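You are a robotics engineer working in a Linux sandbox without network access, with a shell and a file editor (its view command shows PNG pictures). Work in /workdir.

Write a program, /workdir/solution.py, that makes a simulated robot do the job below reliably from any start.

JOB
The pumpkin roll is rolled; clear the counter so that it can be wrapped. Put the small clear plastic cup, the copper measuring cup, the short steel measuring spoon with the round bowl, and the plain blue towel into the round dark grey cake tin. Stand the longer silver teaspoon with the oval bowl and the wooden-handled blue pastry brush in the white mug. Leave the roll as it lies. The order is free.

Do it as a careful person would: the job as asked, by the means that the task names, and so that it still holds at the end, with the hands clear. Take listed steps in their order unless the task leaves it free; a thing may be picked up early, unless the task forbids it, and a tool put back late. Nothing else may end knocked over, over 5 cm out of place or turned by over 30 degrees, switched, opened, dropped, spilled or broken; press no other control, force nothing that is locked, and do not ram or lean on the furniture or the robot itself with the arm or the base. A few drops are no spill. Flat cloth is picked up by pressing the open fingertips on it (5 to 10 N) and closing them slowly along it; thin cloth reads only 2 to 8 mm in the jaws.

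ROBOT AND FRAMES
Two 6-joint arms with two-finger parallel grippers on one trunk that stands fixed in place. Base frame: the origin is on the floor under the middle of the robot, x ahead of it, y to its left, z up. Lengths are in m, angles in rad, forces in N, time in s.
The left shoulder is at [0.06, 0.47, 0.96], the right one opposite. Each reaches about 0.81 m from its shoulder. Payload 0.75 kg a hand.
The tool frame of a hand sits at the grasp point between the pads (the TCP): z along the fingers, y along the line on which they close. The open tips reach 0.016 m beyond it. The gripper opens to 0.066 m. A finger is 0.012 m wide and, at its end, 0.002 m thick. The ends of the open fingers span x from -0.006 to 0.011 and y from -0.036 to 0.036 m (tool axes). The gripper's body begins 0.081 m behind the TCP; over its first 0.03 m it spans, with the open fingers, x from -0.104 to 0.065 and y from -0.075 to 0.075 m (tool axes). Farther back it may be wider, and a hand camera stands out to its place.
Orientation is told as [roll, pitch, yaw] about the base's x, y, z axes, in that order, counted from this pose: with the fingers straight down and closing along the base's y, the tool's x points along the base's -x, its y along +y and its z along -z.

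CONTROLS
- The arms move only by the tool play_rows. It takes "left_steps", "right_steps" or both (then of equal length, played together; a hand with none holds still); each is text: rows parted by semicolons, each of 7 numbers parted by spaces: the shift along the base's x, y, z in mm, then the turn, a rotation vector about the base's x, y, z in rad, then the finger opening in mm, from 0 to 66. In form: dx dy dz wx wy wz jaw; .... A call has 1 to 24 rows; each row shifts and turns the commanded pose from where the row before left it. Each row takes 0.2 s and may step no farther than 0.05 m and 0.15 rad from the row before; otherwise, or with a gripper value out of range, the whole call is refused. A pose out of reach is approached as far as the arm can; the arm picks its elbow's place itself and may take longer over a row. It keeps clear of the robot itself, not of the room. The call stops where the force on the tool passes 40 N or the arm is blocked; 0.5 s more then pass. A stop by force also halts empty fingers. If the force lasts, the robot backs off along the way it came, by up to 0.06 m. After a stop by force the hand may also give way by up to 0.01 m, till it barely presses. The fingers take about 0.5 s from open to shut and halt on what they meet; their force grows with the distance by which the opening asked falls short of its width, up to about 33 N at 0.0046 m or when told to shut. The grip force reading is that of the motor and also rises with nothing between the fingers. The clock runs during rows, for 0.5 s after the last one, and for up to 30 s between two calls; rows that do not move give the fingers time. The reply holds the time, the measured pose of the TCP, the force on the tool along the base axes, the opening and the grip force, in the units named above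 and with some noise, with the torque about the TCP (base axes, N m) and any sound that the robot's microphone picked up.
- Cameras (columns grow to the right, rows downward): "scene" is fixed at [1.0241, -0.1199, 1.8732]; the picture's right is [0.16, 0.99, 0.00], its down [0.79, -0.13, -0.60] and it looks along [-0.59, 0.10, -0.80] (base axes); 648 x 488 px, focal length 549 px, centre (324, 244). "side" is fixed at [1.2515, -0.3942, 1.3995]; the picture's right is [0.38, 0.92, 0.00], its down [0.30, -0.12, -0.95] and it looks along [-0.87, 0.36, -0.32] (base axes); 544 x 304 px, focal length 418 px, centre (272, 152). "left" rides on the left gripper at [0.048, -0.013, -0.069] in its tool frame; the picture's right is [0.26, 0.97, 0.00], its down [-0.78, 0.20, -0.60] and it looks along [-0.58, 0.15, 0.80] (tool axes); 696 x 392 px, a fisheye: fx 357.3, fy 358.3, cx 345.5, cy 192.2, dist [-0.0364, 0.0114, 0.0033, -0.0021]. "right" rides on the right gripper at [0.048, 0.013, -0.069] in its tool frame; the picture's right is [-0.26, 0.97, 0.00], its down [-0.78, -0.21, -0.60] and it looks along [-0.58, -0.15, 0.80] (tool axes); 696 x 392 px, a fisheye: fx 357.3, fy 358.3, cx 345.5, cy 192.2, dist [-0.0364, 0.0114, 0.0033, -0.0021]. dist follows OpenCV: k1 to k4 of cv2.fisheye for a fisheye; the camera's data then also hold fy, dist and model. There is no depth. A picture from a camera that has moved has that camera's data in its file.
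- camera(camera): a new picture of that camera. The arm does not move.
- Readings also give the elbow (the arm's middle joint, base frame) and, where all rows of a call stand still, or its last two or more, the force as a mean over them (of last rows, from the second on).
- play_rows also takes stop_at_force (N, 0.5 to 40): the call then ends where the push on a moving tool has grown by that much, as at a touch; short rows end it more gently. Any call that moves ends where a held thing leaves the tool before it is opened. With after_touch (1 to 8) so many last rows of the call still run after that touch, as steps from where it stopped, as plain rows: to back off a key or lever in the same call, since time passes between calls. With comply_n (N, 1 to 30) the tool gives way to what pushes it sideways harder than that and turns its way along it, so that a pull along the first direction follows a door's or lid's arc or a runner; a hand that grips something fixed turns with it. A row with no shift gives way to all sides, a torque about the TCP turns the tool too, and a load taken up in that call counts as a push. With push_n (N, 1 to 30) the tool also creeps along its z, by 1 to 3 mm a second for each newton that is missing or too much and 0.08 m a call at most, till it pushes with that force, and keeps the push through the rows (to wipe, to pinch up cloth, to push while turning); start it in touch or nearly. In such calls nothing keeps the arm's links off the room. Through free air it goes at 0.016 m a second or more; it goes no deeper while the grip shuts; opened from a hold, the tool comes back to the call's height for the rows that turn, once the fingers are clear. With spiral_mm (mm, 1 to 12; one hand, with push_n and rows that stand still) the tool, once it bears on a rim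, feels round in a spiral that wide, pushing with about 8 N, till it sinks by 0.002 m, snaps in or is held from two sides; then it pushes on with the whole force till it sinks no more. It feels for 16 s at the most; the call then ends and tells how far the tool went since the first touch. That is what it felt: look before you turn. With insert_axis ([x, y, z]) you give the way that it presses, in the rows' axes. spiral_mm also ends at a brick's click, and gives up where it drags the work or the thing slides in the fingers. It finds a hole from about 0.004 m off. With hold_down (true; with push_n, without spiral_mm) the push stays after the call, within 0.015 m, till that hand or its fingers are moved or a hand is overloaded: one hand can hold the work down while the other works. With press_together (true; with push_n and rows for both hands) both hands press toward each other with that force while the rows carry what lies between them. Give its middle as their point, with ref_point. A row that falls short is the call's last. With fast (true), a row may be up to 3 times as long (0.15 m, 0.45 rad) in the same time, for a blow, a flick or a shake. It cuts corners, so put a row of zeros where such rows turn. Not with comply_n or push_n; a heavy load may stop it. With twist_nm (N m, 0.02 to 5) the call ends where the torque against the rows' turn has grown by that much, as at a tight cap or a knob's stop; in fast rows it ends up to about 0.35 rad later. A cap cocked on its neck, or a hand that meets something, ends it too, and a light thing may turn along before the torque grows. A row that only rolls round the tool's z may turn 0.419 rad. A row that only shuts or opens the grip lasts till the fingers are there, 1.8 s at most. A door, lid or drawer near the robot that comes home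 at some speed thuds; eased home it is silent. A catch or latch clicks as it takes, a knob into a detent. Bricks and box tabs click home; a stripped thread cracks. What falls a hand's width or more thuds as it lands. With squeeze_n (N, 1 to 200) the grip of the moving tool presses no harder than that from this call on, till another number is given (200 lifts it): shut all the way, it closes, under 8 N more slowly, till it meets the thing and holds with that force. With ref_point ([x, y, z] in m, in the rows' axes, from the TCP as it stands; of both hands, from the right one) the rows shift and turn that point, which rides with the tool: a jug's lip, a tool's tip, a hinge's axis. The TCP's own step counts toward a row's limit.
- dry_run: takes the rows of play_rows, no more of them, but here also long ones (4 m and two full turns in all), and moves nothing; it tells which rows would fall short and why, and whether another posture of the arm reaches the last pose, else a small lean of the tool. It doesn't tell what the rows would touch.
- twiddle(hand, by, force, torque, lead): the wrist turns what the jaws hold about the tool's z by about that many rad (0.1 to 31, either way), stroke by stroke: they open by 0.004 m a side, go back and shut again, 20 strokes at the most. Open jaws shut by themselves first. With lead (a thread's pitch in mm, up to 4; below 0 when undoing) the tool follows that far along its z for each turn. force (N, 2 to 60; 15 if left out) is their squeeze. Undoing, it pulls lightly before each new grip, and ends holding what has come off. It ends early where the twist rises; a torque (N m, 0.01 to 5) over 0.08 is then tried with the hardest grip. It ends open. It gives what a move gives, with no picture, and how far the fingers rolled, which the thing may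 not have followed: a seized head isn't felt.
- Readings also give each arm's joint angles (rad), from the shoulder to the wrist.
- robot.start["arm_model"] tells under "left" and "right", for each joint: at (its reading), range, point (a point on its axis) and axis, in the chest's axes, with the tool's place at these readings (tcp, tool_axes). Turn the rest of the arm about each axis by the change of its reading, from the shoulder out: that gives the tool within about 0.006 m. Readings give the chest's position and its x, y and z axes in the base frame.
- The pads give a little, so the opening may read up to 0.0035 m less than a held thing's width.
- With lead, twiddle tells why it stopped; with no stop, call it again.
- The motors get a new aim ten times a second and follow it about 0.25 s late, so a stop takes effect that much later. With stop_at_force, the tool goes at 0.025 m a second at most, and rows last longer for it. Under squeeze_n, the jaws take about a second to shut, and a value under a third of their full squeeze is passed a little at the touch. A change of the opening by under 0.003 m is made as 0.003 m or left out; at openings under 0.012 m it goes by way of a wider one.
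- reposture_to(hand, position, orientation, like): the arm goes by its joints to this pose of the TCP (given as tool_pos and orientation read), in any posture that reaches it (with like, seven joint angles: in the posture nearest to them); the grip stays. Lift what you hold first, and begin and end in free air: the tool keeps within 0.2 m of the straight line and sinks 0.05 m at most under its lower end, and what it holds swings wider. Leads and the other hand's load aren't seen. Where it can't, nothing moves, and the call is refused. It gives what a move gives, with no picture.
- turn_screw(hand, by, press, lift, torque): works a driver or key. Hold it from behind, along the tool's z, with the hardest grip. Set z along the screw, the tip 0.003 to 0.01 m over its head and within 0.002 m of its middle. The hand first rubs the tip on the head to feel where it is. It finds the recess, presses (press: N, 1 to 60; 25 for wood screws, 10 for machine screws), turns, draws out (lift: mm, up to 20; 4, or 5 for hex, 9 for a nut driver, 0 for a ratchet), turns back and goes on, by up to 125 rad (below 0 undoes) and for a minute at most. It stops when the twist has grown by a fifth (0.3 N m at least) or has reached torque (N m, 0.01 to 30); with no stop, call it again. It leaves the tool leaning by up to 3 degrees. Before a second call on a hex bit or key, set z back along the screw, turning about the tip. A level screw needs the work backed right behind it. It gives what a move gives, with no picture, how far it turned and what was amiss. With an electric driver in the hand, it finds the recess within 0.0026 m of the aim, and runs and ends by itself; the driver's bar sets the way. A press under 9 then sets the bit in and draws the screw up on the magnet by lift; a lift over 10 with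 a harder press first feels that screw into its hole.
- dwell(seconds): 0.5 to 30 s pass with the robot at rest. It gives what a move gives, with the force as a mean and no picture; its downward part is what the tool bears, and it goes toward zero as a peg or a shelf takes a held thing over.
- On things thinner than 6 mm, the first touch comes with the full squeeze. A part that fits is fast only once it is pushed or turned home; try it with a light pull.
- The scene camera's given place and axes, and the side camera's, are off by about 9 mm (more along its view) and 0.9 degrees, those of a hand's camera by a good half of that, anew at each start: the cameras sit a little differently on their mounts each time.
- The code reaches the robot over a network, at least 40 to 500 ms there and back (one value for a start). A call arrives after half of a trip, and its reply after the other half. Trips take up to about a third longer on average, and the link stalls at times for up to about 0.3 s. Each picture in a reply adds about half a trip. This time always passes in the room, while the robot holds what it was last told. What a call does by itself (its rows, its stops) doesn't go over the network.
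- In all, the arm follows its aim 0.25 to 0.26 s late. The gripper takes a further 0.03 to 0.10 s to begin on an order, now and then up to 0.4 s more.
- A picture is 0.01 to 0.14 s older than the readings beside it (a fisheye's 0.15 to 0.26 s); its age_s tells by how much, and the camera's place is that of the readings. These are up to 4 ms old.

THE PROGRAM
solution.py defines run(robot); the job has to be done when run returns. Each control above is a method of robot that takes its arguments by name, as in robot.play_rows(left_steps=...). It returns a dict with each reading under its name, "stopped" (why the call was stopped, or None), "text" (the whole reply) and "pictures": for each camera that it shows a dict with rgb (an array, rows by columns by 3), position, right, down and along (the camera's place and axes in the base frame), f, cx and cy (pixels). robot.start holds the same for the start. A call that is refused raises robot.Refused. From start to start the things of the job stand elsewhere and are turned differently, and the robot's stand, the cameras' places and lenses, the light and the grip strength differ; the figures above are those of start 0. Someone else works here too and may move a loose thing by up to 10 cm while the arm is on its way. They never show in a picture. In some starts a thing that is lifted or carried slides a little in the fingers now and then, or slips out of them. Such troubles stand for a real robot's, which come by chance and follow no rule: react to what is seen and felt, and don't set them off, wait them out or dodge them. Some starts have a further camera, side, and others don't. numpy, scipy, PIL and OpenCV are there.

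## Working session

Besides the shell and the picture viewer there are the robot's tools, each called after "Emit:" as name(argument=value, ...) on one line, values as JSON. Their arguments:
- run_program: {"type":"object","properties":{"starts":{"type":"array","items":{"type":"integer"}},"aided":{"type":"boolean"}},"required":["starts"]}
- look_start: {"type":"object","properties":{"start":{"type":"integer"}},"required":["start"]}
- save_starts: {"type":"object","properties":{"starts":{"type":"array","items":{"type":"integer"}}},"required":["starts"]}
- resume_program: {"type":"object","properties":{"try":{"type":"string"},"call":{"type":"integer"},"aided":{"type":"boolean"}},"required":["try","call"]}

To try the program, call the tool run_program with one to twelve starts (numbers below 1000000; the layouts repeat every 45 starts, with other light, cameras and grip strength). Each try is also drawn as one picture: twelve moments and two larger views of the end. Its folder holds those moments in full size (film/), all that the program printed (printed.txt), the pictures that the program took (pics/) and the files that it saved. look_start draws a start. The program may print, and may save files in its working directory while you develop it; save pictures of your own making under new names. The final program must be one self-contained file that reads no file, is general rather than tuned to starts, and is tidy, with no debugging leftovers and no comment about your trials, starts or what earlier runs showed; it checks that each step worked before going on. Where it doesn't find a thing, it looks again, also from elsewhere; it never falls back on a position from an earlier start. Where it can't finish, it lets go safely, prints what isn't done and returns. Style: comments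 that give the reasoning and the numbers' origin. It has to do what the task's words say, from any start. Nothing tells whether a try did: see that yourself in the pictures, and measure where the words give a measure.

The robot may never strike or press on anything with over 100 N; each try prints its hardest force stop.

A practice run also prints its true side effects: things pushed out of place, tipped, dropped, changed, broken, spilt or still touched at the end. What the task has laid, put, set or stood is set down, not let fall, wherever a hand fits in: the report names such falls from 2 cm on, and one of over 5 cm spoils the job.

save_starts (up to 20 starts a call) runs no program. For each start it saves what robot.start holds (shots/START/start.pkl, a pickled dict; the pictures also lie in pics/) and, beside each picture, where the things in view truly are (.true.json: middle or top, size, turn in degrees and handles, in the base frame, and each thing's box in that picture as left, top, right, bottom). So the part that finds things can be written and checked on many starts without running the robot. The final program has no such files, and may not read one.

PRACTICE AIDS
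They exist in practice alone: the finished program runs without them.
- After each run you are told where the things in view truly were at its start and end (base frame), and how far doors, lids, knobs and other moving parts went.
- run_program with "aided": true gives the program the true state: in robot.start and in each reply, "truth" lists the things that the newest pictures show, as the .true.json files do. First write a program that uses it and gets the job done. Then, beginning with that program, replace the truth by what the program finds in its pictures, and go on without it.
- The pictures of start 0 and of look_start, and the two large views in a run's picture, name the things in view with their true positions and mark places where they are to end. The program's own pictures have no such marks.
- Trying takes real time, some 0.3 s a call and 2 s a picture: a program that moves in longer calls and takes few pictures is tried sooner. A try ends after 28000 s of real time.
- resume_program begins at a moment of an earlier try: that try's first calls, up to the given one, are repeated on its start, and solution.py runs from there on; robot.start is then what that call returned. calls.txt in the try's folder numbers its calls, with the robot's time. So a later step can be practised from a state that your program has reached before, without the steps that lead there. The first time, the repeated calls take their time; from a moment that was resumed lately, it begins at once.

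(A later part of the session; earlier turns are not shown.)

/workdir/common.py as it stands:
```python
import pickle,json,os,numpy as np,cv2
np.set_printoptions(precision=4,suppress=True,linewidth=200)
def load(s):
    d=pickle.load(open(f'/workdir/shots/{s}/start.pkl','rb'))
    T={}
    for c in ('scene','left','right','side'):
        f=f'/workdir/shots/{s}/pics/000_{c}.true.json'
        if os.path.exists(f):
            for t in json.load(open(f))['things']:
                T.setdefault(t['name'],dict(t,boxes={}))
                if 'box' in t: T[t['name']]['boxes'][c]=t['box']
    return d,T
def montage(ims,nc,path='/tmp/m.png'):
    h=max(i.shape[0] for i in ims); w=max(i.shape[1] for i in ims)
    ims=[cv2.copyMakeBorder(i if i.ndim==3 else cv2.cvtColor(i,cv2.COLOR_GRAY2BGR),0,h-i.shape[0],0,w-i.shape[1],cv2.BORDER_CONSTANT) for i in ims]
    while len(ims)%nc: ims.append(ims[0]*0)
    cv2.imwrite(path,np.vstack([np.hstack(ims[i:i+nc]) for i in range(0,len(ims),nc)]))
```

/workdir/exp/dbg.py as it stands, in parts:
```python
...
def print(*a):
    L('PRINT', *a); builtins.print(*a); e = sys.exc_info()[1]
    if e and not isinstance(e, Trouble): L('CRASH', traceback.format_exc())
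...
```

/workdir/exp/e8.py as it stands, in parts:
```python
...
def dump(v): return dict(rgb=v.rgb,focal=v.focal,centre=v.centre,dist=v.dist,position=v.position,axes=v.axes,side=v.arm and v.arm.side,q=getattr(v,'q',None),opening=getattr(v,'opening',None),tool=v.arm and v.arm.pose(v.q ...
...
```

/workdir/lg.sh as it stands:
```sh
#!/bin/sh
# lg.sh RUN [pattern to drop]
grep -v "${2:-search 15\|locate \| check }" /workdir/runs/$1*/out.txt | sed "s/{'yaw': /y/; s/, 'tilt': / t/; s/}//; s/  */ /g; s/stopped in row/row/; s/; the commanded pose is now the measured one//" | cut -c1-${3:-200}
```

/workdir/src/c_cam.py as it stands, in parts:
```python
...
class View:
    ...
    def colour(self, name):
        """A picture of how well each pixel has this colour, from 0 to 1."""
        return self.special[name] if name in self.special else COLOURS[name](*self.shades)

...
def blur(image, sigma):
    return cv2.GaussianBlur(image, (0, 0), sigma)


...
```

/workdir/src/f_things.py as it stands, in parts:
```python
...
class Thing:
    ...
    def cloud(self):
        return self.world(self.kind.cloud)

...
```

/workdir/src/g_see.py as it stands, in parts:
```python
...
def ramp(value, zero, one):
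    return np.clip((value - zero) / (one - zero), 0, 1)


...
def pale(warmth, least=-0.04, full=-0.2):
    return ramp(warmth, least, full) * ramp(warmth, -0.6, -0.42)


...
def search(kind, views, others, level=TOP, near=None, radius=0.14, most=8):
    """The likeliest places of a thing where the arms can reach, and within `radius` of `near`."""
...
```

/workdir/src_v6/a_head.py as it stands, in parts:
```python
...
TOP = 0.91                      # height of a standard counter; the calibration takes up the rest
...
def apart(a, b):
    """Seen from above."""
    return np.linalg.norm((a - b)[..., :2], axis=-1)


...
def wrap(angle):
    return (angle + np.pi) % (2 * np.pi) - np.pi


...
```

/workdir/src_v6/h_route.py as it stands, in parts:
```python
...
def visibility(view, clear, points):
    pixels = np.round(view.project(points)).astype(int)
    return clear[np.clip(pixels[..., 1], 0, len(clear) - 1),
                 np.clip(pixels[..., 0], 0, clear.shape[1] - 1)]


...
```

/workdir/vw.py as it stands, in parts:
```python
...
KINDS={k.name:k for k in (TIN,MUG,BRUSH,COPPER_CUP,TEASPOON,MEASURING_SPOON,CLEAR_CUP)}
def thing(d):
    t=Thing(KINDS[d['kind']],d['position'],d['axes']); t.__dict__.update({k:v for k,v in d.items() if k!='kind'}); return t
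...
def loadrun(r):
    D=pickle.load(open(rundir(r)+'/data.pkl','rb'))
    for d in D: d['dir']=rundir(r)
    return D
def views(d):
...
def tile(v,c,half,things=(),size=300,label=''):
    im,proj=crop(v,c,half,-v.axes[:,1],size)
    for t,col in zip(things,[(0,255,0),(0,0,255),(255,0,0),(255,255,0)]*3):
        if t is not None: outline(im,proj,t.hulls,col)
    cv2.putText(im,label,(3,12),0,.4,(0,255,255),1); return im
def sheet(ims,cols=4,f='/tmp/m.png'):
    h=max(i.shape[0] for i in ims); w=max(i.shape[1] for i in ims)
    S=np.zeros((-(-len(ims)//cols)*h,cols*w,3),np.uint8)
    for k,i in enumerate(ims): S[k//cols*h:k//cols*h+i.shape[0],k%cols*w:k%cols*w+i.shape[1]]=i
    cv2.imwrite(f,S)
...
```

```bash
cd /workdir && ./lg.sh 033_start28 'search \|locate \| check ' 170 | cut -c1-170 | head -90
```

```text
[ 49 100s] calibrate True 15 6s
[ 49 100s] towel (array([524.1, 533.1, 910. ]), 221.0) [0.519, 0.51, 0.912]
[ 49 100s] === stow clear cup
[115 268s] direct 6.2 ('left', 'tilt 26 roll -8 cost 4.4 open 66', 'x 0.000', 'drop', 'tilt 15 roll -5 cost 1.8 open 60') 1s
[122 282s] reach miss [-0.9 -1. 1.7] turn [-0. 0.3 0.1] F [-25.7 15.5 -3.7]
[123 284s] shut opening 47.3 grip 6.7
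[126 290s] lifted opening 47.0
[126 290s] drop tilt 16 roll -5 cost 1.7 open 60 [538. 255.5 943.2] lean 18 end 1
[132 301s] reach miss [-0.3 -0.2 -2.7] turn [ 0.1 0.2 -0.1] F [ 5.9 -2.4 10. ]
[132 301s] let go at opening 46.9
[139 311s] === stow copper cup
[146 323s] direct 4.5 ('left', 'tilt 41 roll 4 cost 2.1 open 66', 'x 0.000', 'drop', 'tilt 39 roll 4 cost 2.3 open 66') 1s
[153 338s] reach miss [0.2 0.2 4.9] turn [-0.3 -0.1 -0. ] F [ 5.6 -4.3 10.9]
[154 340s] shut opening 53.7 grip 7.2
[157 345s] lifted opening 53.4
[157 345s] drop tilt 34 roll 4 cost 1.8 open 66 [558.9 308.4 941.2] lean 86 end 1
[163 357s] reach miss [-1.3 -1. 0.5] turn [ 0. 0. -0.1] F [ 3. -3.6 7. ]
[163 357s] let go at opening 53.4
[170 366s] === stow measuring spoon
[227 484s] direct 3.8 ('left', 'tilt 5 roll 0 cost 1.1 open 28', 'x 0.033', 'drop', 'tilt 0 roll 0 cost 2.7 open 20') 2s
[234 498s] reach miss [-0.4 0.4 1.1] turn [ 0.2 0.1 -0.7] F [ 22.4 -15.6 2.2]
[235 499s] shut opening 6.2 grip 32.9
[238 504s] lifted opening 6.2
[238 504s] drop tilt 0 roll 0 cost 2.7 open 20 [495.7 336.5 937.7] lean 83 end 1
[244 517s] reach miss [ 0.7 1.4 -3.1] turn [-0. 0. -0.3] F [ 6.2 -1.7 5.8]
[244 517s] let go at opening 6.0
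[251 527s] === stow teaspoon
[258 539s] direct inf None 0s
[260 545s] relay 6.2 ('left', 'tilt 2 roll 0 cost 0.7 open 27', 'teaspoon [497.3 99.3 914.5] yaw -171 rest 0') 7s
[268 568s] reach miss [1.3 1.2 0.8] turn [ 0.1 -0.2 -0. ] F [ 5. -5.7 9.8]
[269 569s] shut opening 7.2 grip 32.6
[272 575s] lifted opening 7.2
[277 587s] reach miss [-1.1 0. -0.9] turn [ 0.1 0.4 -0.2] F [ 20. -21.6 3. ]
[277 587s] let go at opening 7.2
[279 591s] === stow teaspoon
[336 716s] direct 3.8 ('right', 'tilt 48 roll 0 cost 2.6 open 27', 'x 0.090', 'drop', 'tilt 49 roll -2 cost 1.3 open 31') 1s
[344 736s] reach miss [-0.7 0.2 3. ] turn [0.2 0. 0. ] F [-4.5 -9.8 3.3]
[345 737s] shut opening 7.0 grip 32.8
[348 743s] lifted opening 7.0
[348 743s] drop tilt 48 roll 0 cost 1.1 open 31 [ 580. -199.2 1033.8] lean 6 end 1
[354 757s] drop tilt 48 roll 0 cost 1.0 open 31 [ 580.4 -199.9 1033.9] lean 6 end 1
[358 762s] in hand teaspoon [ 601.1 -198.4 1044.3] sc 0.35 seen 0.93 shift [0. 0. 0.] turn [0. 0. 0.] TRUE@358 [ 591. -197. 1093.] y4.0 t96 0s
[362 771s] reach miss [ 0.8 -0.3 -1.1] turn [ 0. -0.1 -0.2] F [2.9 1.4 5.2]
[362 771s] let go at opening 6.9
[368 778s] standing teaspoon [ 606.8 -193.6 939.8] sc 0.25 seen 0.64 [ 601.7 -195.2 982.1] TRUE@368 [ 595. -196. 987.] y6.0 t95 1s
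[368 778s] === stow pastry brush
[377 797s] direct inf None 1s
[379 804s] relay 4.7 ('left', 'tilt 24 roll 0 cost 0.5 open 44', 'pastry brush [432.5 67.1 915.5] yaw -72 rest 0') 13s
[386 829s] reach miss [-2.3 -0.5 1.6] turn [-0.1 -0. -0.1] F [ 3.5 -11. 11.4]
[387 830s] shut opening 23.3 grip 33.0
[390 835s] lifted opening 23.3
[394 844s] reach miss [ 1.2 0.3 -0.3] turn [0.2 0.4 0.3] F [ 5.4 -3.2 7.8]
[394 844s] let go at opening 23.3
[396 848s] === stow pastry brush
[403 861s] direct 3.7 ('right', 'tilt 23 roll 0 cost 1.3 open 38', 'x 0.150', 'drop', 'tilt 66 roll -7 cost 2.4 open 41') 2s
[411 882s] reach miss [ 0.6 -1.1 2.2] turn [0.1 0.1 0.3] F [15. 7.6 14.4]
[412 884s] shut opening 16.5 grip 33.2
[415 889s] lifted opening 16.5
[415 889s] drop tilt 66 roll -7 cost 2.2 open 41 [ 611.5 -215.9 1097.7] lean 7 end 1
[421 904s] drop tilt 65 roll -7 cost 2.3 open 41 [ 612.9 -215.8 1097.9] lean 7 end 1
[425 910s] in hand pastry brush [ 626.9 -196.2 1045.8] sc 0.47 seen 1.05 shift [-1. 0. 3.] turn [-0. 0. -0.] TRUE@425 [ 624. -202. 1121.] y92.0 t89 0s
[429 919s] reach miss [ 1.8 -1. 0.5] turn [ 0.2 -0.3 0. ] F [3.6 3.9 6.4]
[429 919s] let go at opening 16.4
[435 926s] standing pastry brush [ 618.7 -193.8 941.3] sc 0.26 seen 0.36 [ 599.1 -206.5 992.5] TRUE@435 [ 587. -195. 1016.] y6.0 t109 1s
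[435 926s] === audit
[445 955s] === towel
[449 963s] towel (array([523.7, 529.1, 910. ]), 240.96) [0.519, 0.51, 0.912]
[449 963s] take the towel left tilt 0 roll 0 cost 0.1 open 66 [523.7 529.1 936. ]
[454 970s] towel lies True
[457 983s] STOPPED row 14 (left hand): the held thing left the tool time: 982.9 left_tool_pos: [0.5246, 0.5315, 0.9289] left_orientation: [-0.017, -0.033, 1.545] left_for
[457 983s] PRINT the left arm stopped: row 14 (left hand): the held thing left the tool
[457 983s] === towel
[462 988s] towel (array([521.7, 523.4, 910. ]), 258.96) [0.523, 0.511, 0.914]
[462 988s] take the towel left tilt 0 roll 0 cost 0.1 open 66 [521.6 523.3 936. ]
[468 999s] towel lies True
[474 1020s] lower the towel into the tin left tilt 9 roll 9 cost 0.5 open 35 [507.3 293.6 961.2]
[481 1034s] reach miss [-0.3 -1.9 -1.1] turn [0. 0.1 0.1] F [ 3.9 -1.6 6.8]
[481 1034s] let go at opening 4.7
[488 1044s] towel (array([484. , 318.6, 985. ]), 104.60000000000001) [0.504, 0.286, 0.943]
[489 1049s] PRINT The counter is cleared.
[489 1049s] done cpu 112
```

```bash
cd /workdir && ./lg.sh 033_start28 'xxxx' 210 | awk 'NR<=26 || (NR>=42 && NR<=52)'; grep -n "search\|locate" runs/033_start28/out.txt | sed -n '/\[2[89][0-9]\|\[3[0-3][0-9]/p' | cut -c1-190
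```

```text
[ 49 100s] calibrate True 15 6s
[ 49 100s] search 15 cake tin [509. 296.5 947.5] yaw 0 rest 0 sc 0.53 seen 0.86 ['0.09', '0.09'] TRUE@49 [505. 300. 947.] y90.0 t0 1s
[ 49 100s] search 15 mug [ 616.5 -197.5 957.5] yaw 90 rest 0 sc 0.45 seen 2.66 ['0.16', '0.09'] TRUE@49 [ 613. -178. 957.] y92.0 t0 2s
[ 49 100s] search 15 pastry brush [372. 28.5 915.5] yaw 352 rest 0 sc 0.47 seen 2.96 ['0.17', '0.13'] TRUE@49 [443. 21. 916.] y173.0 t0 2s
[ 49 100s] search 15 copper cup [618. 69. 925.] yaw 74 rest 0 sc 0.57 seen 3.07 ['0.19', '0.18'] TRUE@49 [618. 79. 925.] y78.0 t180 2s
[ 49 100s] search 15 teaspoon [355.5 78. 914.5] yaw 0 rest 0 sc 0.31 seen 2.48 ['0.25', '0.24'] TRUE@49 [400. 80. 917.] y-180.0 t0 2s
[ 49 100s] search 15 clear cup [596. 118. 929.7] yaw 266 rest 5 sc 0.42 seen 2.59 ['0.25', '0.22'] TRUE@49 [595. 117. 936.] y132.0 t79 2s
[ 49 100s] search 15 measuring spoon [502. 108.5 917. ] yaw 89 rest 0 sc 0.38 seen 2.56 ['0.31', '0.25'] TRUE@49 [500. 134. 917.] y90.0 t0 1s
[ 49 100s] search 15 measuring spoon [502. 108.5 917. ] yaw 89 rest 0 sc 0.38 seen 2.56 ['0.31', '0.25'] TRUE@49 [500. 134. 917.] y90.0 t0 1s
[ 49 100s] search 15 clear cup [596. 118. 929.7] yaw 266 rest 5 sc 0.42 seen 2.59 ['0.25', '0.22'] TRUE@49 [595. 117. 936.] y132.0 t79 2s
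[ 49 100s] search 15 clear cup [596. 118. 929.7] yaw 266 rest 5 sc 0.42 seen 2.59 ['0.25', '0.22'] TRUE@49 [595. 117. 936.] y132.0 t79 2s
[ 49 100s] towel (array([524.1, 533.1, 910. ]), 221.0) [0.519, 0.51, 0.912]
[ 49 100s] check 1 cake :0.35/0.37/3 mug:0.31/0.49/0 pastr:0.29/0.43/3 coppe:0.27/0.41/1 clear:0.15/0.41/2
[ 49 100s] === stow clear cup
[ 49 100s] locate clear cup
[ 56 140s] search 3 clear cup [596. 117.5 929.7] yaw 263 rest 5 sc 0.44 seen 1.94 ['0.22', '0.11'] TRUE@56 [595. 117. 936.] y132.0 t79 1s
[ 56 140s] search 3 measuring spoon [503. 108. 917.] yaw 93 rest 0 sc 0.25 seen 0.80 ['0.21', '0.09'] TRUE@56 [500. 134. 917.] y90.0 t0 1s
[ 56 140s] search 3 teaspoon [590.5 120.5 914.5] yaw 321 rest 0 sc 0.21 seen 1.12 ['0.15', '0.10'] TRUE@56 [400. 80. 917.] y-180.0 t0 1s
[ 56 140s] check 3 cake :0.47/0.69/5 mug:0.31/0.49/0 pastr:0.35/1.18/4 coppe:0.51/1.08/1 clear:0.44/1.98/0
[ 56 140s] locate teaspoon
[ 58 148s] search 1 teaspoon [354.5 80.5 914.5] yaw 0 rest 0 sc 0.32 seen 0.42 ['0.23', '0.21'] TRUE@58 [400. 80. 917.] y-180.0 t0 1s
[ 65 160s] search 3 teaspoon [356. 78.5 914.5] yaw 0 rest 0 sc 0.31 seen 2.19 ['0.25', '0.09'] TRUE@65 [400. 80. 917.] y-180.0 t0 1s
[ 65 160s] search 3 measuring spoon [501.5 109.5 917. ] yaw 86 rest 0 sc 0.32 seen 1.92 ['0.21', '0.16'] TRUE@65 [500. 134. 917.] y90.0 t0 0s
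[ 65 160s] check 3 cake :0.33/0.37/3 mug:0.31/0.49/0 pastr:0.41/1.33/1 coppe:0.28/0.45/2 teasp:0.31/2.19/0 clear:0.27/0.71/1
[ 65 160s] locate measuring spoon
[ 67 167s] search 1 measuring spoon [502. 111. 917.] yaw 89 rest 0 sc 0.29 seen 0.40 ['0.20', '0.18'] TRUE@67 [500. 134. 917.] y90.0 t0 0s
[139 311s] search 2 clear cup [493. 240.5 933.7] yaw 300 rest 3 sc 0.31 seen 0.77 ['0.09'] TRUE@139 [485. 238. 931.] y26.0 t79 0s
[139 311s] === stow copper cup
[139 311s] locate copper cup
[146 323s] search 3 copper cup [618.5 69. 925. ] yaw 77 rest 0 sc 0.65 seen 2.20 [] TRUE@146 [618. 79. 925.] y78.0 t180 0s
[146 323s] check 3 cake :x mug:0.31/0.49/0 pastr:0.37/0.76/3 coppe:0.65/2.20/0 teasp:0.31/0.42/3 measu:0.22/1.52/0
[146 323s] direct 4.5 ('left', 'tilt 41 roll 4 cost 2.1 open 66', 'x 0.000', 'drop', 'tilt 39 roll 4 cost 2.3 open 66') 1s
[151 332s] check 2 cake :x mug:0.31/0.49/0 pastr:0.28/0.43/4 coppe:0.47/0.67/1 teasp:0.31/0.42/3 measu:0.28/0.40/3
[153 338s] reach miss [0.2 0.2 4.9] turn [-0.3 -0.1 -0. ] F [ 5.6 -4.3 10.9]
[154 340s] shut opening 53.7 grip 7.2
[157 345s] lifted opening 53.4
[157 345s] drop tilt 34 roll 4 cost 1.8 open 66 [558.9 308.4 941.2] lean 86 end 1
92:[286  601s]   search 3 teaspoon [500.8 100.8 914.5] yaw 188 rest 0 sc 0.23 seen 2.21 ['0.02'] TRUE@286 [451.  95. 917.] {'yaw': 8.0, 'tilt': 0} 1s
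93:[288  607s]   search 1 teaspoon [ 798.5 -209.5  914.5] yaw 299 rest 0 sc 0.21 seen 0.32 ['0.20', '0.20'] TRUE@288 [451.  95. 917.] {'yaw': 8.0, 'tilt': 0} 1s
94:[295  620s]   search 3 teaspoon [500.8 100.8 914.5] yaw 188 rest 0 sc 0.23 seen 2.21 ['0.02'] TRUE@295 [451.  95. 917.] {'yaw': 8.0, 'tilt': 0} 0s
95:[297  626s]   search 1 teaspoon [857.  137.  915.5] yaw 348 rest 1 sc 0.20 seen 0.36 ['0.20', '0.17'] TRUE@297 [451.  95. 917.] {'yaw': 8.0, 'tilt': 0} 1s
96:[304  639s]   search 3 teaspoon [501.5 101.  914.5] yaw 188 rest 0 sc 0.23 seen 2.21 ['0.05'] TRUE@304 [451.  95. 917.] {'yaw': 8.0, 'tilt': 0} 0s
97:[329  702s]   search 7 teaspoon [500.  100.  914.5] yaw 188 rest 0 sc 0.21 seen 2.58 ['0.20', '0.19'] TRUE@329 [451.  95. 917.] {'yaw': 8.0, 'tilt': 0} 2s
98:[336  716s]   search 3 teaspoon [501.  101.  914.5] yaw 188 rest 0 sc 0.23 seen 2.20 ['0.04'] TRUE@336 [451.  95. 917.] {'yaw': 8.0, 'tilt': 0} 1s
```

```bash
cd /workdir && cat dev.py | head -40; cat > t_steel.py <<'EOF'
from vw import *
D=loadrun(sys.argv[1]); ims=[]
for d in D:
    if str(d['n']) in sys.argv[3:] and d['tag']=='look':
        t=[thing(t) for k,t in d['things'].items() if k.startswith(sys.argv[2])][0]
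        for v in views(d):
            w,l,_=v.shades
            for src in v.rgb, np.uint8(np.clip(128+w*300,0,255)), np.uint8(np.clip(160+l*150,0,255)), np.uint8(255*v.colour('steel')):
                u=copy.copy(v); u.rgb=src if src.ndim==3 else np.dstack([src]*3)
                ims.append(tile(u,t.cloud.mean(0),0.085,[],size=260,label='%d %s'%(d['n'],v.side)))
sheet(ims)
EOF
python t_steel.py 033_start28 teas 286
```

```text
import sys,pickle,time,glob,json,os
_src=''.join(open(f).read() for f in sorted(glob.glob('/workdir/src/[a-z]_*.py')))
open('/tmp/all.py','w').write(_src)
exec(compile(_src,'/tmp/all.py','exec'))
from common import montage
np.set_printoptions(precision=3,suppress=True,linewidth=200)
deg=np.radians
class _A: pass
def undump(d):
    v=View.__new__(View); v.__dict__.update(d); v.arm=None; v.screens=()
    if d.get('side'):
        v.arm=_A(); v.arm.side=d['side']
    return v
def crop(v,c,half,up,size=260):
    """virtual pinhole looking at c"""
    z=unit(c-v.position); x=unit(np.cross(z,up)); y=np.cross(z,x)
    g=np.linspace(-half,half,size); P=c+g[None,:,None]*x+g[:,None,None]*y
    im=cv2.remap(v.rgb[...,::-1],v.project(P).astype(np.float32),None,cv2.INTER_CUBIC).copy()
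    dist=np.linalg.norm(c-v.position)
    def proj(Q):
        d=Q-v.position; return (np.stack([d@x,d@y],-1)*(dist/(d@z))[...,None]/half+1)*(size-1)/2
    return im,projTraceback (most recent call last):
  File "/workdir/t_steel.py", line 8, in <module>
    for src in v.rgb, np.uint8(np.clip(128+w*300,0,255)), np.uint8(np.clip(160+l*150,0,255)), np.uint8(255*v.colour('steel')):
                                                                                                           ~~~~~~~~^^^^^^^^^
  File "/tmp/all.py", line 236, in colour
    return self.special[name] if name in self.special else COLOURS[name](*self.shades)
                                         ^^^^^^^^^^^^
AttributeError: 'View' object has no attribute 'special'
```

View /tmp/m.png

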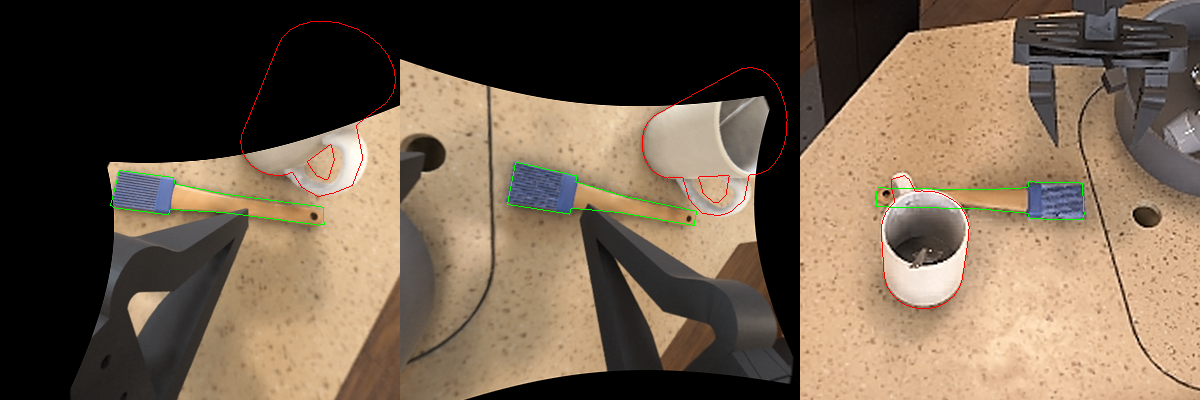

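```bash
cd /workdir && sed -i 's/v.arm=None; v.screens=()/v.arm=None; v.screens=(); v.special={}/' dev.py && python t_steel.py 033_start28 teas 286
```

```text
(no output)
```

View /tmp/m.png

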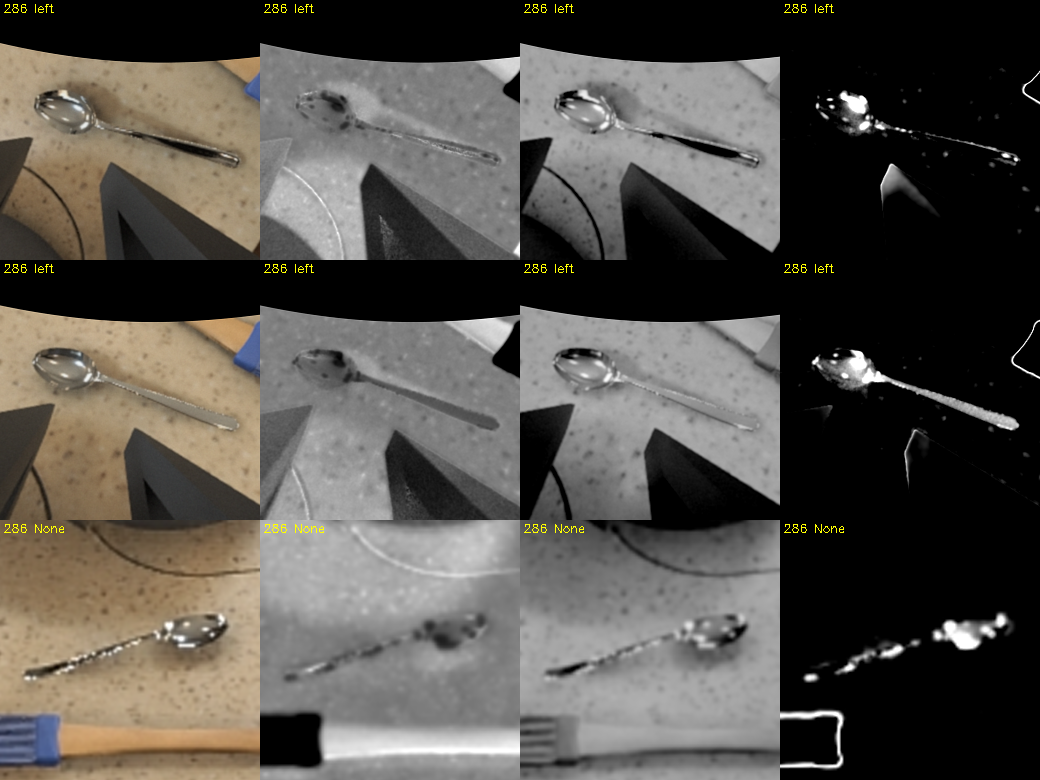

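```bash
cd /workdir && ls runs/*/data.pkl | sed 's/runs.//; s/.data.pkl//' | tr '\n' ' '; cat > t_sb.py <<'EOF'
# steel benchmark: true and best false scores under several colour rules
from vw import *
NAMES={'teaspoon':'teaspoon','measuring spoon':'steel measuring spoon'}
def rule(a,b,dark=0,lo=-.85,hi=-.55):
    def f(w,l,r):
        s=pale(w,a,b)
        if dark: s=np.maximum(s,dark*ramp(np.abs(l-blur(l,2.5)),.12,.35)*ramp(w,.12,.0)*ramp(w,-.6,-.42))
        return s*ramp(blur(l,2),lo,hi)
    return f
RULES={'A':rule(-.04,-.2),'B':rule(-.03,-.13),'C':rule(-.03,-.13,0,-1.2,-.7),'D':rule(-.03,-.15,1,-1.2,-.7)}
if os.environ.get('RULES'): RULES=eval(os.environ['RULES'])
out=[]
for run in sys.argv[2:]:
    D=loadrun(run)
    for d in D:
        if d['tag'] not in('survey','look'): continue
        for name,tn in NAMES.items():
            if name not in d['things'] or name in d['stowed'] or tn not in d['truth']: continue
            t=thing(d['things'][name]); c=np.array(d['truth'][tn]['centre'])
            bb=(t.cloud.min(0)+t.cloud.max(0))/2
            if apart(bb,c)>.008 or t.level!=TOP or d['truth'][tn]['n']<d['n']-8: continue
            V=views(d)
            if d['tag']=='look' and (len(V)<3 or min(visibility(v,v.clear,t.cloud).mean() for v in V[:2])<.8): continue
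            others=[thing(x) for k,x in d['things'].items() if k!=name]
            row={}
            for k,f in RULES.items():
                COLOURS['steel']=f
                F=search(t.kind,V,others,near=None if d['tag']=='survey' else t.middle)
                good=[x for x in F if apart(x.middle,t.middle)<.008 and abs(wrap(x.yaw-t.yaw))<.3]
                bad=[x for x in F if x not in good and apart(x.middle,t.middle)>.03]
                row[k]=(max([x.score for x in good],default=0),max([x.score for x in bad],default=0))
            out.append((run,d['n'],d['tag'],name,row)); print(run,d['n'],d['tag'],name,' '.join('%s %.2f/%.2f'%(k,*v) for k,v in row.items()),flush=True)
pickle.dump(out,open(sys.argv[1],'wb'))
EOF
export OMP_NUM_THREADS=1; (timeout 560 python t_sb.py /tmp/sb1.pkl 033_start28 033_start25 033_start26 033_start33 033_start37 > /tmp/sb1.txt 2>&1 &  timeout 560 python t_sb.py /tmp/sb2.pkl 033_start38 033_start39 033_start1 027_start23 027_start24  > /tmp/sb2.txt 2>&1; wait); cat /tmp/sb1.txt /tmp/sb2.txt | cut -c5- | sed 's/measuring //'
```

```text
009_start0 010_start0 011_start3 011_start4 012_start1 012_start11 012_start5 012_start8 013_start0 014_start0 014_start3 015_start0 016_start1 016_start2 017_start2 017_start6 017_start7 017_start9 018_start10 018_start15 018_start19 018_start29 019_start15 019_start34 019_start35 019_start36 020_start13 020_start14 020_start16 020_start17 020_start22 020_start6 022_start11 022_start12 022_start3 022_start4 022_start5 022_start8 026_start0 026_start12 026_start18 026_start27 026_start29 026_start30 027_start0 027_start20 027_start23 027_start24 027_start30 027_start32 027_start36 033_start1 033_start25 033_start26 033_start28 033_start33 033_start37 033_start38 033_start39 start28 49 survey teaspoon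 A 0.31/0.27 B 0.45/0.30 C 0.46/0.29 D 0.43/0.28
start28 49 survey spoon A 0.38/0.31 B 0.49/0.32 C 0.49/0.25 D 0.47/0.25
start28 65 look teaspoon A 0.32/0.07 B 0.40/0.20 C 0.40/0.20 D 0.37/0.19
start28 65 look spoon A 0.31/0.14 B 0.41/0.20 C 0.42/0.20 D 0.41/0.19
start28 74 look spoon A 0.27/0.10 B 0.30/0.10 C 0.32/0.10 D 0.33/0.09
start28 81 look spoon A 0.00/0.09 B 0.29/0.11 C 0.31/0.12 D 0.31/0.12
start28 115 look spoon A 0.29/0.09 B 0.33/0.10 C 0.33/0.10 D 0.34/0.09
start28 177 look spoon A 0.00/0.11 B 0.35/0.13 C 0.36/0.13 D 0.37/0.11
start28 186 look spoon A 0.00/0.11 B 0.32/0.12 C 0.34/0.12 D 0.35/0.10
start28 193 look spoon A 0.29/0.10 B 0.32/0.13 C 0.34/0.13 D 0.35/0.11
start28 227 look spoon A 0.30/0.10 B 0.33/0.12 C 0.35/0.12 D 0.36/0.11
start28 258 look teaspoon A 0.31/0.08 B 0.40/0.19 C 0.39/0.19 D 0.38/0.18
start28 286 look teaspoon A 0.23/0.02 B 0.34/0.18 C 0.35/0.18 D 0.36/0.18
start28 295 look teaspoon A 0.23/0.02 B 0.34/0.18 C 0.35/0.18 D 0.36/0.18
start28 304 look teaspoon A 0.23/0.05 B 0.34/0.17 C 0.35/0.17 D 0.36/0.18
start28 336 look teaspoon A 0.23/0.02 B 0.34/0.18 C 0.35/0.18 D 0.36/0.18
start25 51 survey teaspoon A 0.38/0.30 B 0.49/0.29 C 0.50/0.27 D 0.47/0.27
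start25 51 survey spoon A 0.48/0.31 B 0.52/0.30 C 0.52/0.25 D 0.53/0.25
start25 59 look spoon A 0.55/0.25 B 0.60/0.25 C 0.60/0.25 D 0.60/0.25
start25 68 look teaspoon A 0.43/0.23 B 0.50/0.26 C 0.52/0.26 D 0.52/0.27
start25 131 look spoon A 0.54/0.26 B 0.58/0.27 C 0.60/0.23 D 0.60/0.23
start25 163 look teaspoon A 0.44/0.23 B 0.52/0.26 C 0.53/0.27 D 0.54/0.27
start26 50 survey teaspoon A 0.52/0.26 B 0.61/0.30 C 0.60/0.29 D 0.58/0.28
start26 50 survey spoon A 0.65/0.28 B 0.67/0.29 C 0.67/0.29 D 0.67/0.29
start26 119 look spoon A 0.60/0.26 B 0.65/0.28 C 0.66/0.28 D 0.65/0.28
start26 152 look teaspoon A 0.51/0.26 B 0.59/0.28 C 0.58/0.28 D 0.57/0.28
start26 180 look teaspoon A 0.44/0.21 B 0.52/0.23 C 0.54/0.23 D 0.53/0.23
start33 50 survey teaspoon A 0.59/0.30 B 0.63/0.32 C 0.64/0.32 D 0.62/0.32
start33 50 survey spoon A 0.64/0.27 B 0.65/0.27 C 0.66/0.30 D 0.66/0.30
start33 120 look spoon A 0.56/0.24 B 0.58/0.26 C 0.61/0.26 D 0.60/0.26
start33 152 look teaspoon A 0.58/0.27 B 0.63/0.30 C 0.64/0.28 D 0.63/0.28
start33 179 look teaspoon A 0.58/0.31 B 0.62/0.32 C 0.64/0.31 D 0.64/0.31
start37 50 survey teaspoon A 0.33/0.27 B 0.41/0.27 C 0.41/0.23 D 0.35/0.22
start37 50 survey spoon A 0.53/0.23 B 0.62/0.23 C 0.63/0.21 D 0.63/0.21
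start37 66 look teaspoon A 0.44/0.21 B 0.50/0.23 C 0.51/0.23 D 0.51/0.24
start37 130 look teaspoon A 0.47/0.29 B 0.52/0.31 C 0.53/0.31 D 0.52/0.31
start37 130 look spoon A 0.58/0.24 B 0.63/0.27 C 0.65/0.27 D 0.64/0.27
start37 163 look teaspoon A 0.44/0.20 B 0.50/0.21 C 0.51/0.23 D 0.51/0.23
start37 189 look teaspoon A 0.49/0.27 B 0.53/0.30 C 0.56/0.31 D 0.56/0.30
start38 50 survey teaspoon A 0.55/0.27 B 0.61/0.33 C 0.62/0.28 D 0.60/0.27
start38 50 survey spoon A 0.59/0.27 B 0.62/0.27 C 0.63/0.25 D 0.63/0.25
start38 119 look spoon A 0.44/0.21 B 0.48/0.21 C 0.50/0.21 D 0.49/0.21
start38 151 look teaspoon A 0.47/0.25 B 0.53/0.26 C 0.53/0.26 D 0.51/0.25
start38 178 look teaspoon A 0.44/0.25 B 0.49/0.27 C 0.51/0.27 D 0.51/0.27
start39 51 survey teaspoon A 0.49/0.28 B 0.58/0.28 C 0.60/0.27 D 0.61/0.26
start39 51 survey spoon A 0.60/0.24 B 0.61/0.25 C 0.62/0.25 D 0.62/0.25
start39 120 look spoon A 0.56/0.25 B 0.57/0.26 C 0.60/0.27 D 0.60/0.28
start39 153 look teaspoon A 0.50/0.25 B 0.51/0.25 C 0.55/0.27 D 0.55/0.26
start39 180 look teaspoon A 0.40/0.24 B 0.47/0.26 C 0.48/0.26 D 0.48/0.26
start1 50 survey teaspoon A 0.50/0.24 B 0.56/0.24 C 0.59/0.23 D 0.58/0.27
start1 50 survey spoon A 0.64/0.26 B 0.66/0.26 C 0.66/0.25 D 0.66/0.27
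start1 121 look spoon A 0.54/0.20 B 0.56/0.21 C 0.58/0.22 D 0.57/0.22
start1 153 look teaspoon A 0.55/0.25 B 0.60/0.27 C 0.58/0.27 D 0.58/0.27
start1 181 look teaspoon A 0.57/0.28 B 0.61/0.29 C 0.62/0.29 D 0.62/0.29
start23 50 survey teaspoon A 0.53/0.34 B 0.58/0.34 C 0.59/0.32 D 0.58/0.32
start23 50 survey spoon A 0.62/0.29 B 0.66/0.29 C 0.66/0.29 D 0.65/0.29
start23 57 look spoon A 0.49/0.23 B 0.56/0.25 C 0.56/0.25 D 0.55/0.24
start23 117 look spoon A 0.57/0.25 B 0.62/0.25 C 0.63/0.24 D 0.62/0.25
start23 147 look teaspoon A 0.55/0.26 B 0.62/0.29 C 0.62/0.29 D 0.60/0.28
start24 50 survey teaspoon A 0.43/0.25 B 0.53/0.25 C 0.53/0.21 D 0.52/0.20
start24 50 survey spoon A 0.56/0.28 B 0.60/0.28 C 0.61/0.25 D 0.60/0.23
start24 117 look spoon A 0.48/0.21 B 0.55/0.23 C 0.59/0.24 D 0.56/0.24
start24 146 look teaspoon A 0.34/0.17 B 0.41/0.22 C 0.45/0.22 D 0.46/0.23
```

```bash
cd /workdir && export OMP_NUM_THREADS=1 RULES="{'C':rule(-.03,-.13,0,-1.2,-.7),'E':rule(-.02,-.09,0,-1.2,-.7),'F':rule(0,-.09,0,-1.2,-.7),'G':rule(-.02,-.11,0,-1.8,-1.1),'H':rule(-.04,-.09,0,-1.2,-.7)}"; (timeout 570 python t_sb.py /tmp/sb1.pkl 033_start28 033_start25 026_start12 026_start18 026_start27 026_start29 > /tmp/sb1.txt 2>&1 &  timeout 570 python t_sb.py /tmp/sb2.pkl 033_start37 027_start24 027_start20 027_start32 027_start36 027_start30 027_start0 > /tmp/sb2.txt 2>&1; wait); cat > /tmp/s.py <<'EOF'
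import numpy as np,re
R=[l.split() for f in('/tmp/sb1.txt','/tmp/sb2.txt') for l in open(f) if '/' in l]
for tag in 'survey','look':
  for name in 'teaspoon','measuring':
    rows=[r for r in R if r[2]==tag and r[3]==name]; print(tag,name,len(rows))
    keys=rows[0][-10::2]
    for i,k in enumerate(keys):
        a=np.array([[float(x) for x in r[-9+2*i].split('/')] for r in rows])
        print('  ',k,'true',np.sort(a[:,0])[:4],'med %.2f'%np.median(a[:,0]),'false',np.sort(a[:,1])[-4:],'med %.2f'%np.median(a[:,1]),'margin',np.round(np.sort(a[:,0]-a[:,1])[:3],2))
EOF
python /tmp/s.py
```

```text
survey teaspoon 12
   C true [0.41 0.46 0.5  0.51] med 0.56 false [0.29 0.3  0.31 0.34] med 0.29 margin [0.17 0.18 0.23]
   E true [0.39 0.54 0.55 0.55] med 0.59 false [0.31 0.32 0.33 0.35] med 0.30 margin [0.18 0.24 0.26]
   F true [0.39 0.51 0.53 0.54] med 0.57 false [0.3  0.3  0.31 0.33] med 0.29 margin [0.18 0.24 0.25]
   G true [0.37 0.51 0.53 0.54] med 0.58 false [0.29 0.31 0.31 0.34] med 0.29 margin [0.13 0.22 0.24]
   H true [0.44 0.52 0.54 0.56] med 0.59 false [0.31 0.31 0.33 0.35] med 0.30 margin [0.21 0.22 0.25]
survey measuring 13
   C true [0.49 0.52 0.61 0.62] med 0.63 false [0.28 0.28 0.3  0.3 ] med 0.27 margin [0.24 0.27 0.34]
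   E true [0.52 0.55 0.6  0.61] med 0.62 false [0.29 0.29 0.3  0.31] med 0.26 margin [0.27 0.29 0.31]
   F true [0.49 0.54 0.56 0.57] med 0.58 false [0.28 0.29 0.3  0.3 ] med 0.25 margin [0.24 0.27 0.28]
   G true [0.52 0.53 0.61 0.61] med 0.63 false [0.29 0.29 0.3  0.31] med 0.25 margin [0.25 0.28 0.31]
   H true [0.53 0.54 0.62 0.62] med 0.64 false [0.29 0.29 0.3  0.3 ] med 0.27 margin [0.28 0.28 0.34]
look teaspoon 27
   C true [0.35 0.35 0.35 0.35] med 0.58 false [0.31 0.31 0.31 0.31] med 0.27 margin [0.17 0.17 0.17]
   E true [0.4  0.41 0.41 0.41] med 0.59 false [0.31 0.32 0.32 0.33] med 0.28 margin [0.2  0.2  0.21]
   F true [0.39 0.39 0.4  0.4 ] med 0.55 false [0.3  0.3  0.3  0.32] med 0.26 margin [0.19 0.19 0.2 ]
   G true [0.39 0.39 0.39 0.39] med 0.58 false [0.3  0.31 0.32 0.38] med 0.27 margin [0.2 0.2 0.2]
   H true [0.39 0.39 0.4  0.4 ] med 0.60 false [0.31 0.32 0.32 0.32] med 0.28 margin [0.19 0.19 0.2 ]
look measuring 25
   C true [0.31 0.32 0.33 0.34] med 0.60 false [0.28 0.28 0.28 0.41] med 0.25 margin [0.19 0.21 0.21]
   E true [0.32 0.34 0.35 0.36] med 0.60 false [0.28 0.28 0.29 0.41] med 0.26 margin [0.14 0.2  0.21]
   F true [0.33 0.34 0.36 0.36] med 0.55 false [0.28 0.28 0.29 0.41] med 0.25 margin [0.15 0.17 0.22]
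   G true [0.32 0.33 0.35 0.35] med 0.60 false [0.28 0.28 0.28 0.41] med 0.25 margin [0.11 0.19 0.2 ]
   H true [0.32 0.34 0.34 0.35] med 0.62 false [0.28 0.28 0.32 0.41] med 0.26 margin [0.14 0.19 0.21]
```

```bash
cd /workdir && cat > t_sb2.py <<'EOF'
from vw import *
NAMES={'teaspoon':'teaspoon','measuring spoon':'steel measuring spoon','clear cup':'small clear cup'}
RULES={'old':((-.04,-.2),(-.04,-.2),(-.85,-.55)),'steel':((-.035,-.1),(-.04,-.2),(-1.2,-.7)),'both':((-.035,-.1),(-.035,-.1),(-1.2,-.7)),'mid':((-.035,-.1),(-.04,-.14),(-1.2,-.7))}
out=[]
for run in sys.argv[2:]:
    D=loadrun(run); first=True
    for d in D:
        if d['tag'] not in('survey','look') or d['n']>70: continue
        V=views(d); T={n:thing(d['things'][n]) for n in NAMES if n in d['things']}
        others=[thing(x) for k,x in d['things'].items() if k not in NAMES]
        for name,t in T.items():
            if d['tag']=='look' and (len(V)<3 or min(visibility(v,v.clear,t.cloud).mean() for v in V[:2])<.8): continue
            row={}
            for k,(s,g,l) in RULES.items():
                COLOURS['steel']=lambda w,li,r: pale(w,*s)*ramp(blur(li,2),*l)
                COLOURS['grey']=lambda w,li,r: pale(w,*g)*ramp(li,-.45,-.2)
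                row[k]={n:max([x.score for x in search(KINDS[n],V,others,near=t.middle,radius=.02,most=2)],default=0) for n in NAMES}
            out.append((run,d['n'],name,row))
    pickle.dump(out,open(sys.argv[1],'wb'))
EOF
export OMP_NUM_THREADS=1; (timeout 570 python t_sb2.py /tmp/sb1.pkl 033_start28 033_start25 026_start12 026_start18 026_start27 026_start29 033_start33 033_start1 &  timeout 570 python t_sb2.py /tmp/sb2.pkl 033_start37 027_start24 027_start20 027_start32 027_start36 027_start30 027_start0 033_start38; wait); cat > /tmp/s.py <<'EOF'
import numpy as np,pickle
R=pickle.load(open('/tmp/sb1.pkl','rb'))+pickle.load(open('/tmp/sb2.pkl','rb'))
for name in 'teaspoon','measuring spoon','clear cup':
    rows=[r[3] for r in R if r[2]==name]; print(name,len(rows))
    for k in rows[0]:
        own=np.array([r[k][name] for r in rows]); riv=np.array([max(v for n,v in r[k].items() if n!=name) for r in rows])
        print('  ',k,'own',np.round(np.sort(own)[:4],2),'med %.2f'%np.median(own),'rival',np.round(np.sort(riv)[-3:],2),'margin',np.round(np.sort(own-riv)[:4],2),'med %.2f'%np.median(own-riv))
EOF
python /tmp/s.py
```

```text
teaspoon 20
   old own [0.31 0.32 0.33 0.38] med 0.47 rival [0.34 0.34 0.35] margin [0.1  0.11 0.12 0.14] med 0.19
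   steel own [0.42 0.43 0.51 0.53] med 0.59 rival [0.39 0.4  0.43] margin [0.15 0.15 0.17 0.19] med 0.23
   both own [0.42 0.43 0.51 0.53] med 0.59 rival [0.39 0.4  0.43] margin [0.15 0.15 0.17 0.19] med 0.23
   mid own [0.42 0.43 0.51 0.53] med 0.59 rival [0.39 0.4  0.43] margin [0.15 0.15 0.17 0.19] med 0.23
measuring spoon 21
   old own [0.31 0.38 0.43 0.48] med 0.58 rival [0.37 0.38 0.38] margin [0.06 0.12 0.15 0.18] med 0.24
   steel own [0.45 0.52 0.53 0.53] med 0.64 rival [0.39 0.39 0.42] margin [0.12 0.18 0.19 0.21] med 0.28
   both own [0.45 0.52 0.53 0.53] med 0.64 rival [0.39 0.39 0.42] margin [0.12 0.18 0.19 0.21] med 0.28
   mid own [0.45 0.52 0.53 0.53] med 0.64 rival [0.39 0.39 0.42] margin [0.12 0.18 0.19 0.21] med 0.28
clear cup 34
   old own [0.33 0.41 0.42 0.44] med 0.53 rival [0.3  0.3  0.32] margin [0.14 0.15 0.16 0.18] med 0.27
   steel own [0.33 0.41 0.42 0.44] med 0.53 rival [0.3 0.3 0.3] margin [0.11 0.14 0.15 0.19] med 0.27
   both own [0.52 0.53 0.53 0.53] med 0.64 rival [0.3 0.3 0.3] margin [0.23 0.26 0.3  0.32] med 0.38
   mid own [0.41 0.48 0.5  0.51] med 0.61 rival [0.3 0.3 0.3] margin [0.18 0.22 0.23 0.28] med 0.35
```

```bash
cd /workdir && cat > t_sb3.py <<'EOF'
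from vw import *
out=[]
for run in sys.argv[2:]:
    D=loadrun(run); d=[d for d in D if d['tag']=='survey'][0]; V=views(d); row={}
    for k,s in {'old':(-.04,-.2),'new':(-.035,-.1)}.items():
        COLOURS['pale']=lambda w,li,r: pale(w,*s)
        COLOURS['white']=lambda w,li,r: pale(w,*s)*ramp(li,-.9,-.5)
        COLOURS['grey']=lambda w,li,r: pale(w,*s)*ramp(li,-.45,-.2)
        for name in 'mug','clear cup':
          t=thing(d['things'][name]); others=[thing(x) for n,x in d['things'].items() if n!=name]
          for tag,W in ('all',V),('scene',V[:1]):
            F=search(t.kind,W,others)
            good=[x for x in F if apart(x.middle,t.middle)<.012]
            row[k,name,tag]=(max([x.score for x in good],default=0),max([x.score for x in F if apart(x.middle,t.middle)>.03],default=0),1000*apart(good[0].middle,t.middle) if good else 99)
    out.append(row); pickle.dump(out,open(sys.argv[1],'wb'))
EOF
export OMP_NUM_THREADS=1; (timeout 570 python t_sb3.py /tmp/sb1.pkl 033_start28 033_start25 026_start12 026_start18 026_start27 026_start29 033_start33 033_start1 &  timeout 570 python t_sb3.py /tmp/sb2.pkl 033_start37 027_start24 027_start20 027_start32 027_start36 027_start30 027_start0 033_start38; wait); cat > /tmp/s.py <<'EOF'
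import numpy as np,pickle
R=pickle.load(open('/tmp/sb1.pkl','rb'))+pickle.load(open('/tmp/sb2.pkl','rb'))
for k in sorted(R[0],key=lambda k:k[::-1]):
    a=np.array([r[k] for r in R]); print(k,len(a),'true',np.round(np.sort(a[:,0])[:4],2),'med %.2f'%np.median(a[:,0]),'false',np.round(np.sort(a[:,1])[-3:],2),'med %.2f'%np.median(a[:,1]),'margin',np.round(np.sort(a[:,0]-a[:,1])[:3],2),'mm',np.round(np.sort(a[:,2])[-3:],1))
EOF
python /tmp/s.py
```

```text
('new', 'clear cup', 'all') 16 true [0.52 0.53 0.53 0.6 ] med 0.64 false [0.29 0.3  0.3 ] med 0.27 margin [0.25 0.27 0.32] mm [1.1 1.4 1.8]
('old', 'clear cup', 'all') 16 true [0.41 0.41 0.42 0.46] med 0.53 false [0.26 0.26 0.27] med 0.25 margin [0.15 0.17 0.17] mm [0. 0. 0.]
('new', 'mug', 'all') 16 true [0.37 0.38 0.43 0.43] med 0.46 false [0.16 0.17 0.18] med 0.13 margin [0.21 0.27 0.28] mm [1.1 1.1 1.6]
('old', 'mug', 'all') 16 true [0.35 0.38 0.41 0.44] med 0.47 false [0.16 0.18 0.19] med 0.12 margin [0.19 0.25 0.29] mm [0.  0.  0.5]
('new', 'clear cup', 'scene') 16 true [0.22 0.29 0.36 0.38] med 0.44 false [0.33 0.35 0.36] med 0.31 margin [-0.14  0.02  0.06] mm [3.2 3.9 6.7]
('old', 'clear cup', 'scene') 16 true [0.   0.17 0.22 0.29] med 0.39 false [0.36 0.37 0.39] med 0.32 margin [-0.34 -0.22 -0.07] mm [ 6.7 11.8 99. ]
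('new', 'mug', 'scene') 16 true [0.   0.   0.25 0.29] med 0.38 false [0.16 0.18 0.2 ] med 0.14 margin [-0.2  -0.12  0.11] mm [ 5.4 99.  99. ]
('old', 'mug', 'scene') 16 true [0.27 0.3  0.31 0.32] med 0.38 false [0.16 0.16 0.19] med 0.13 margin [0.16 0.16 0.17] mm [3.  4.  4.6]
```

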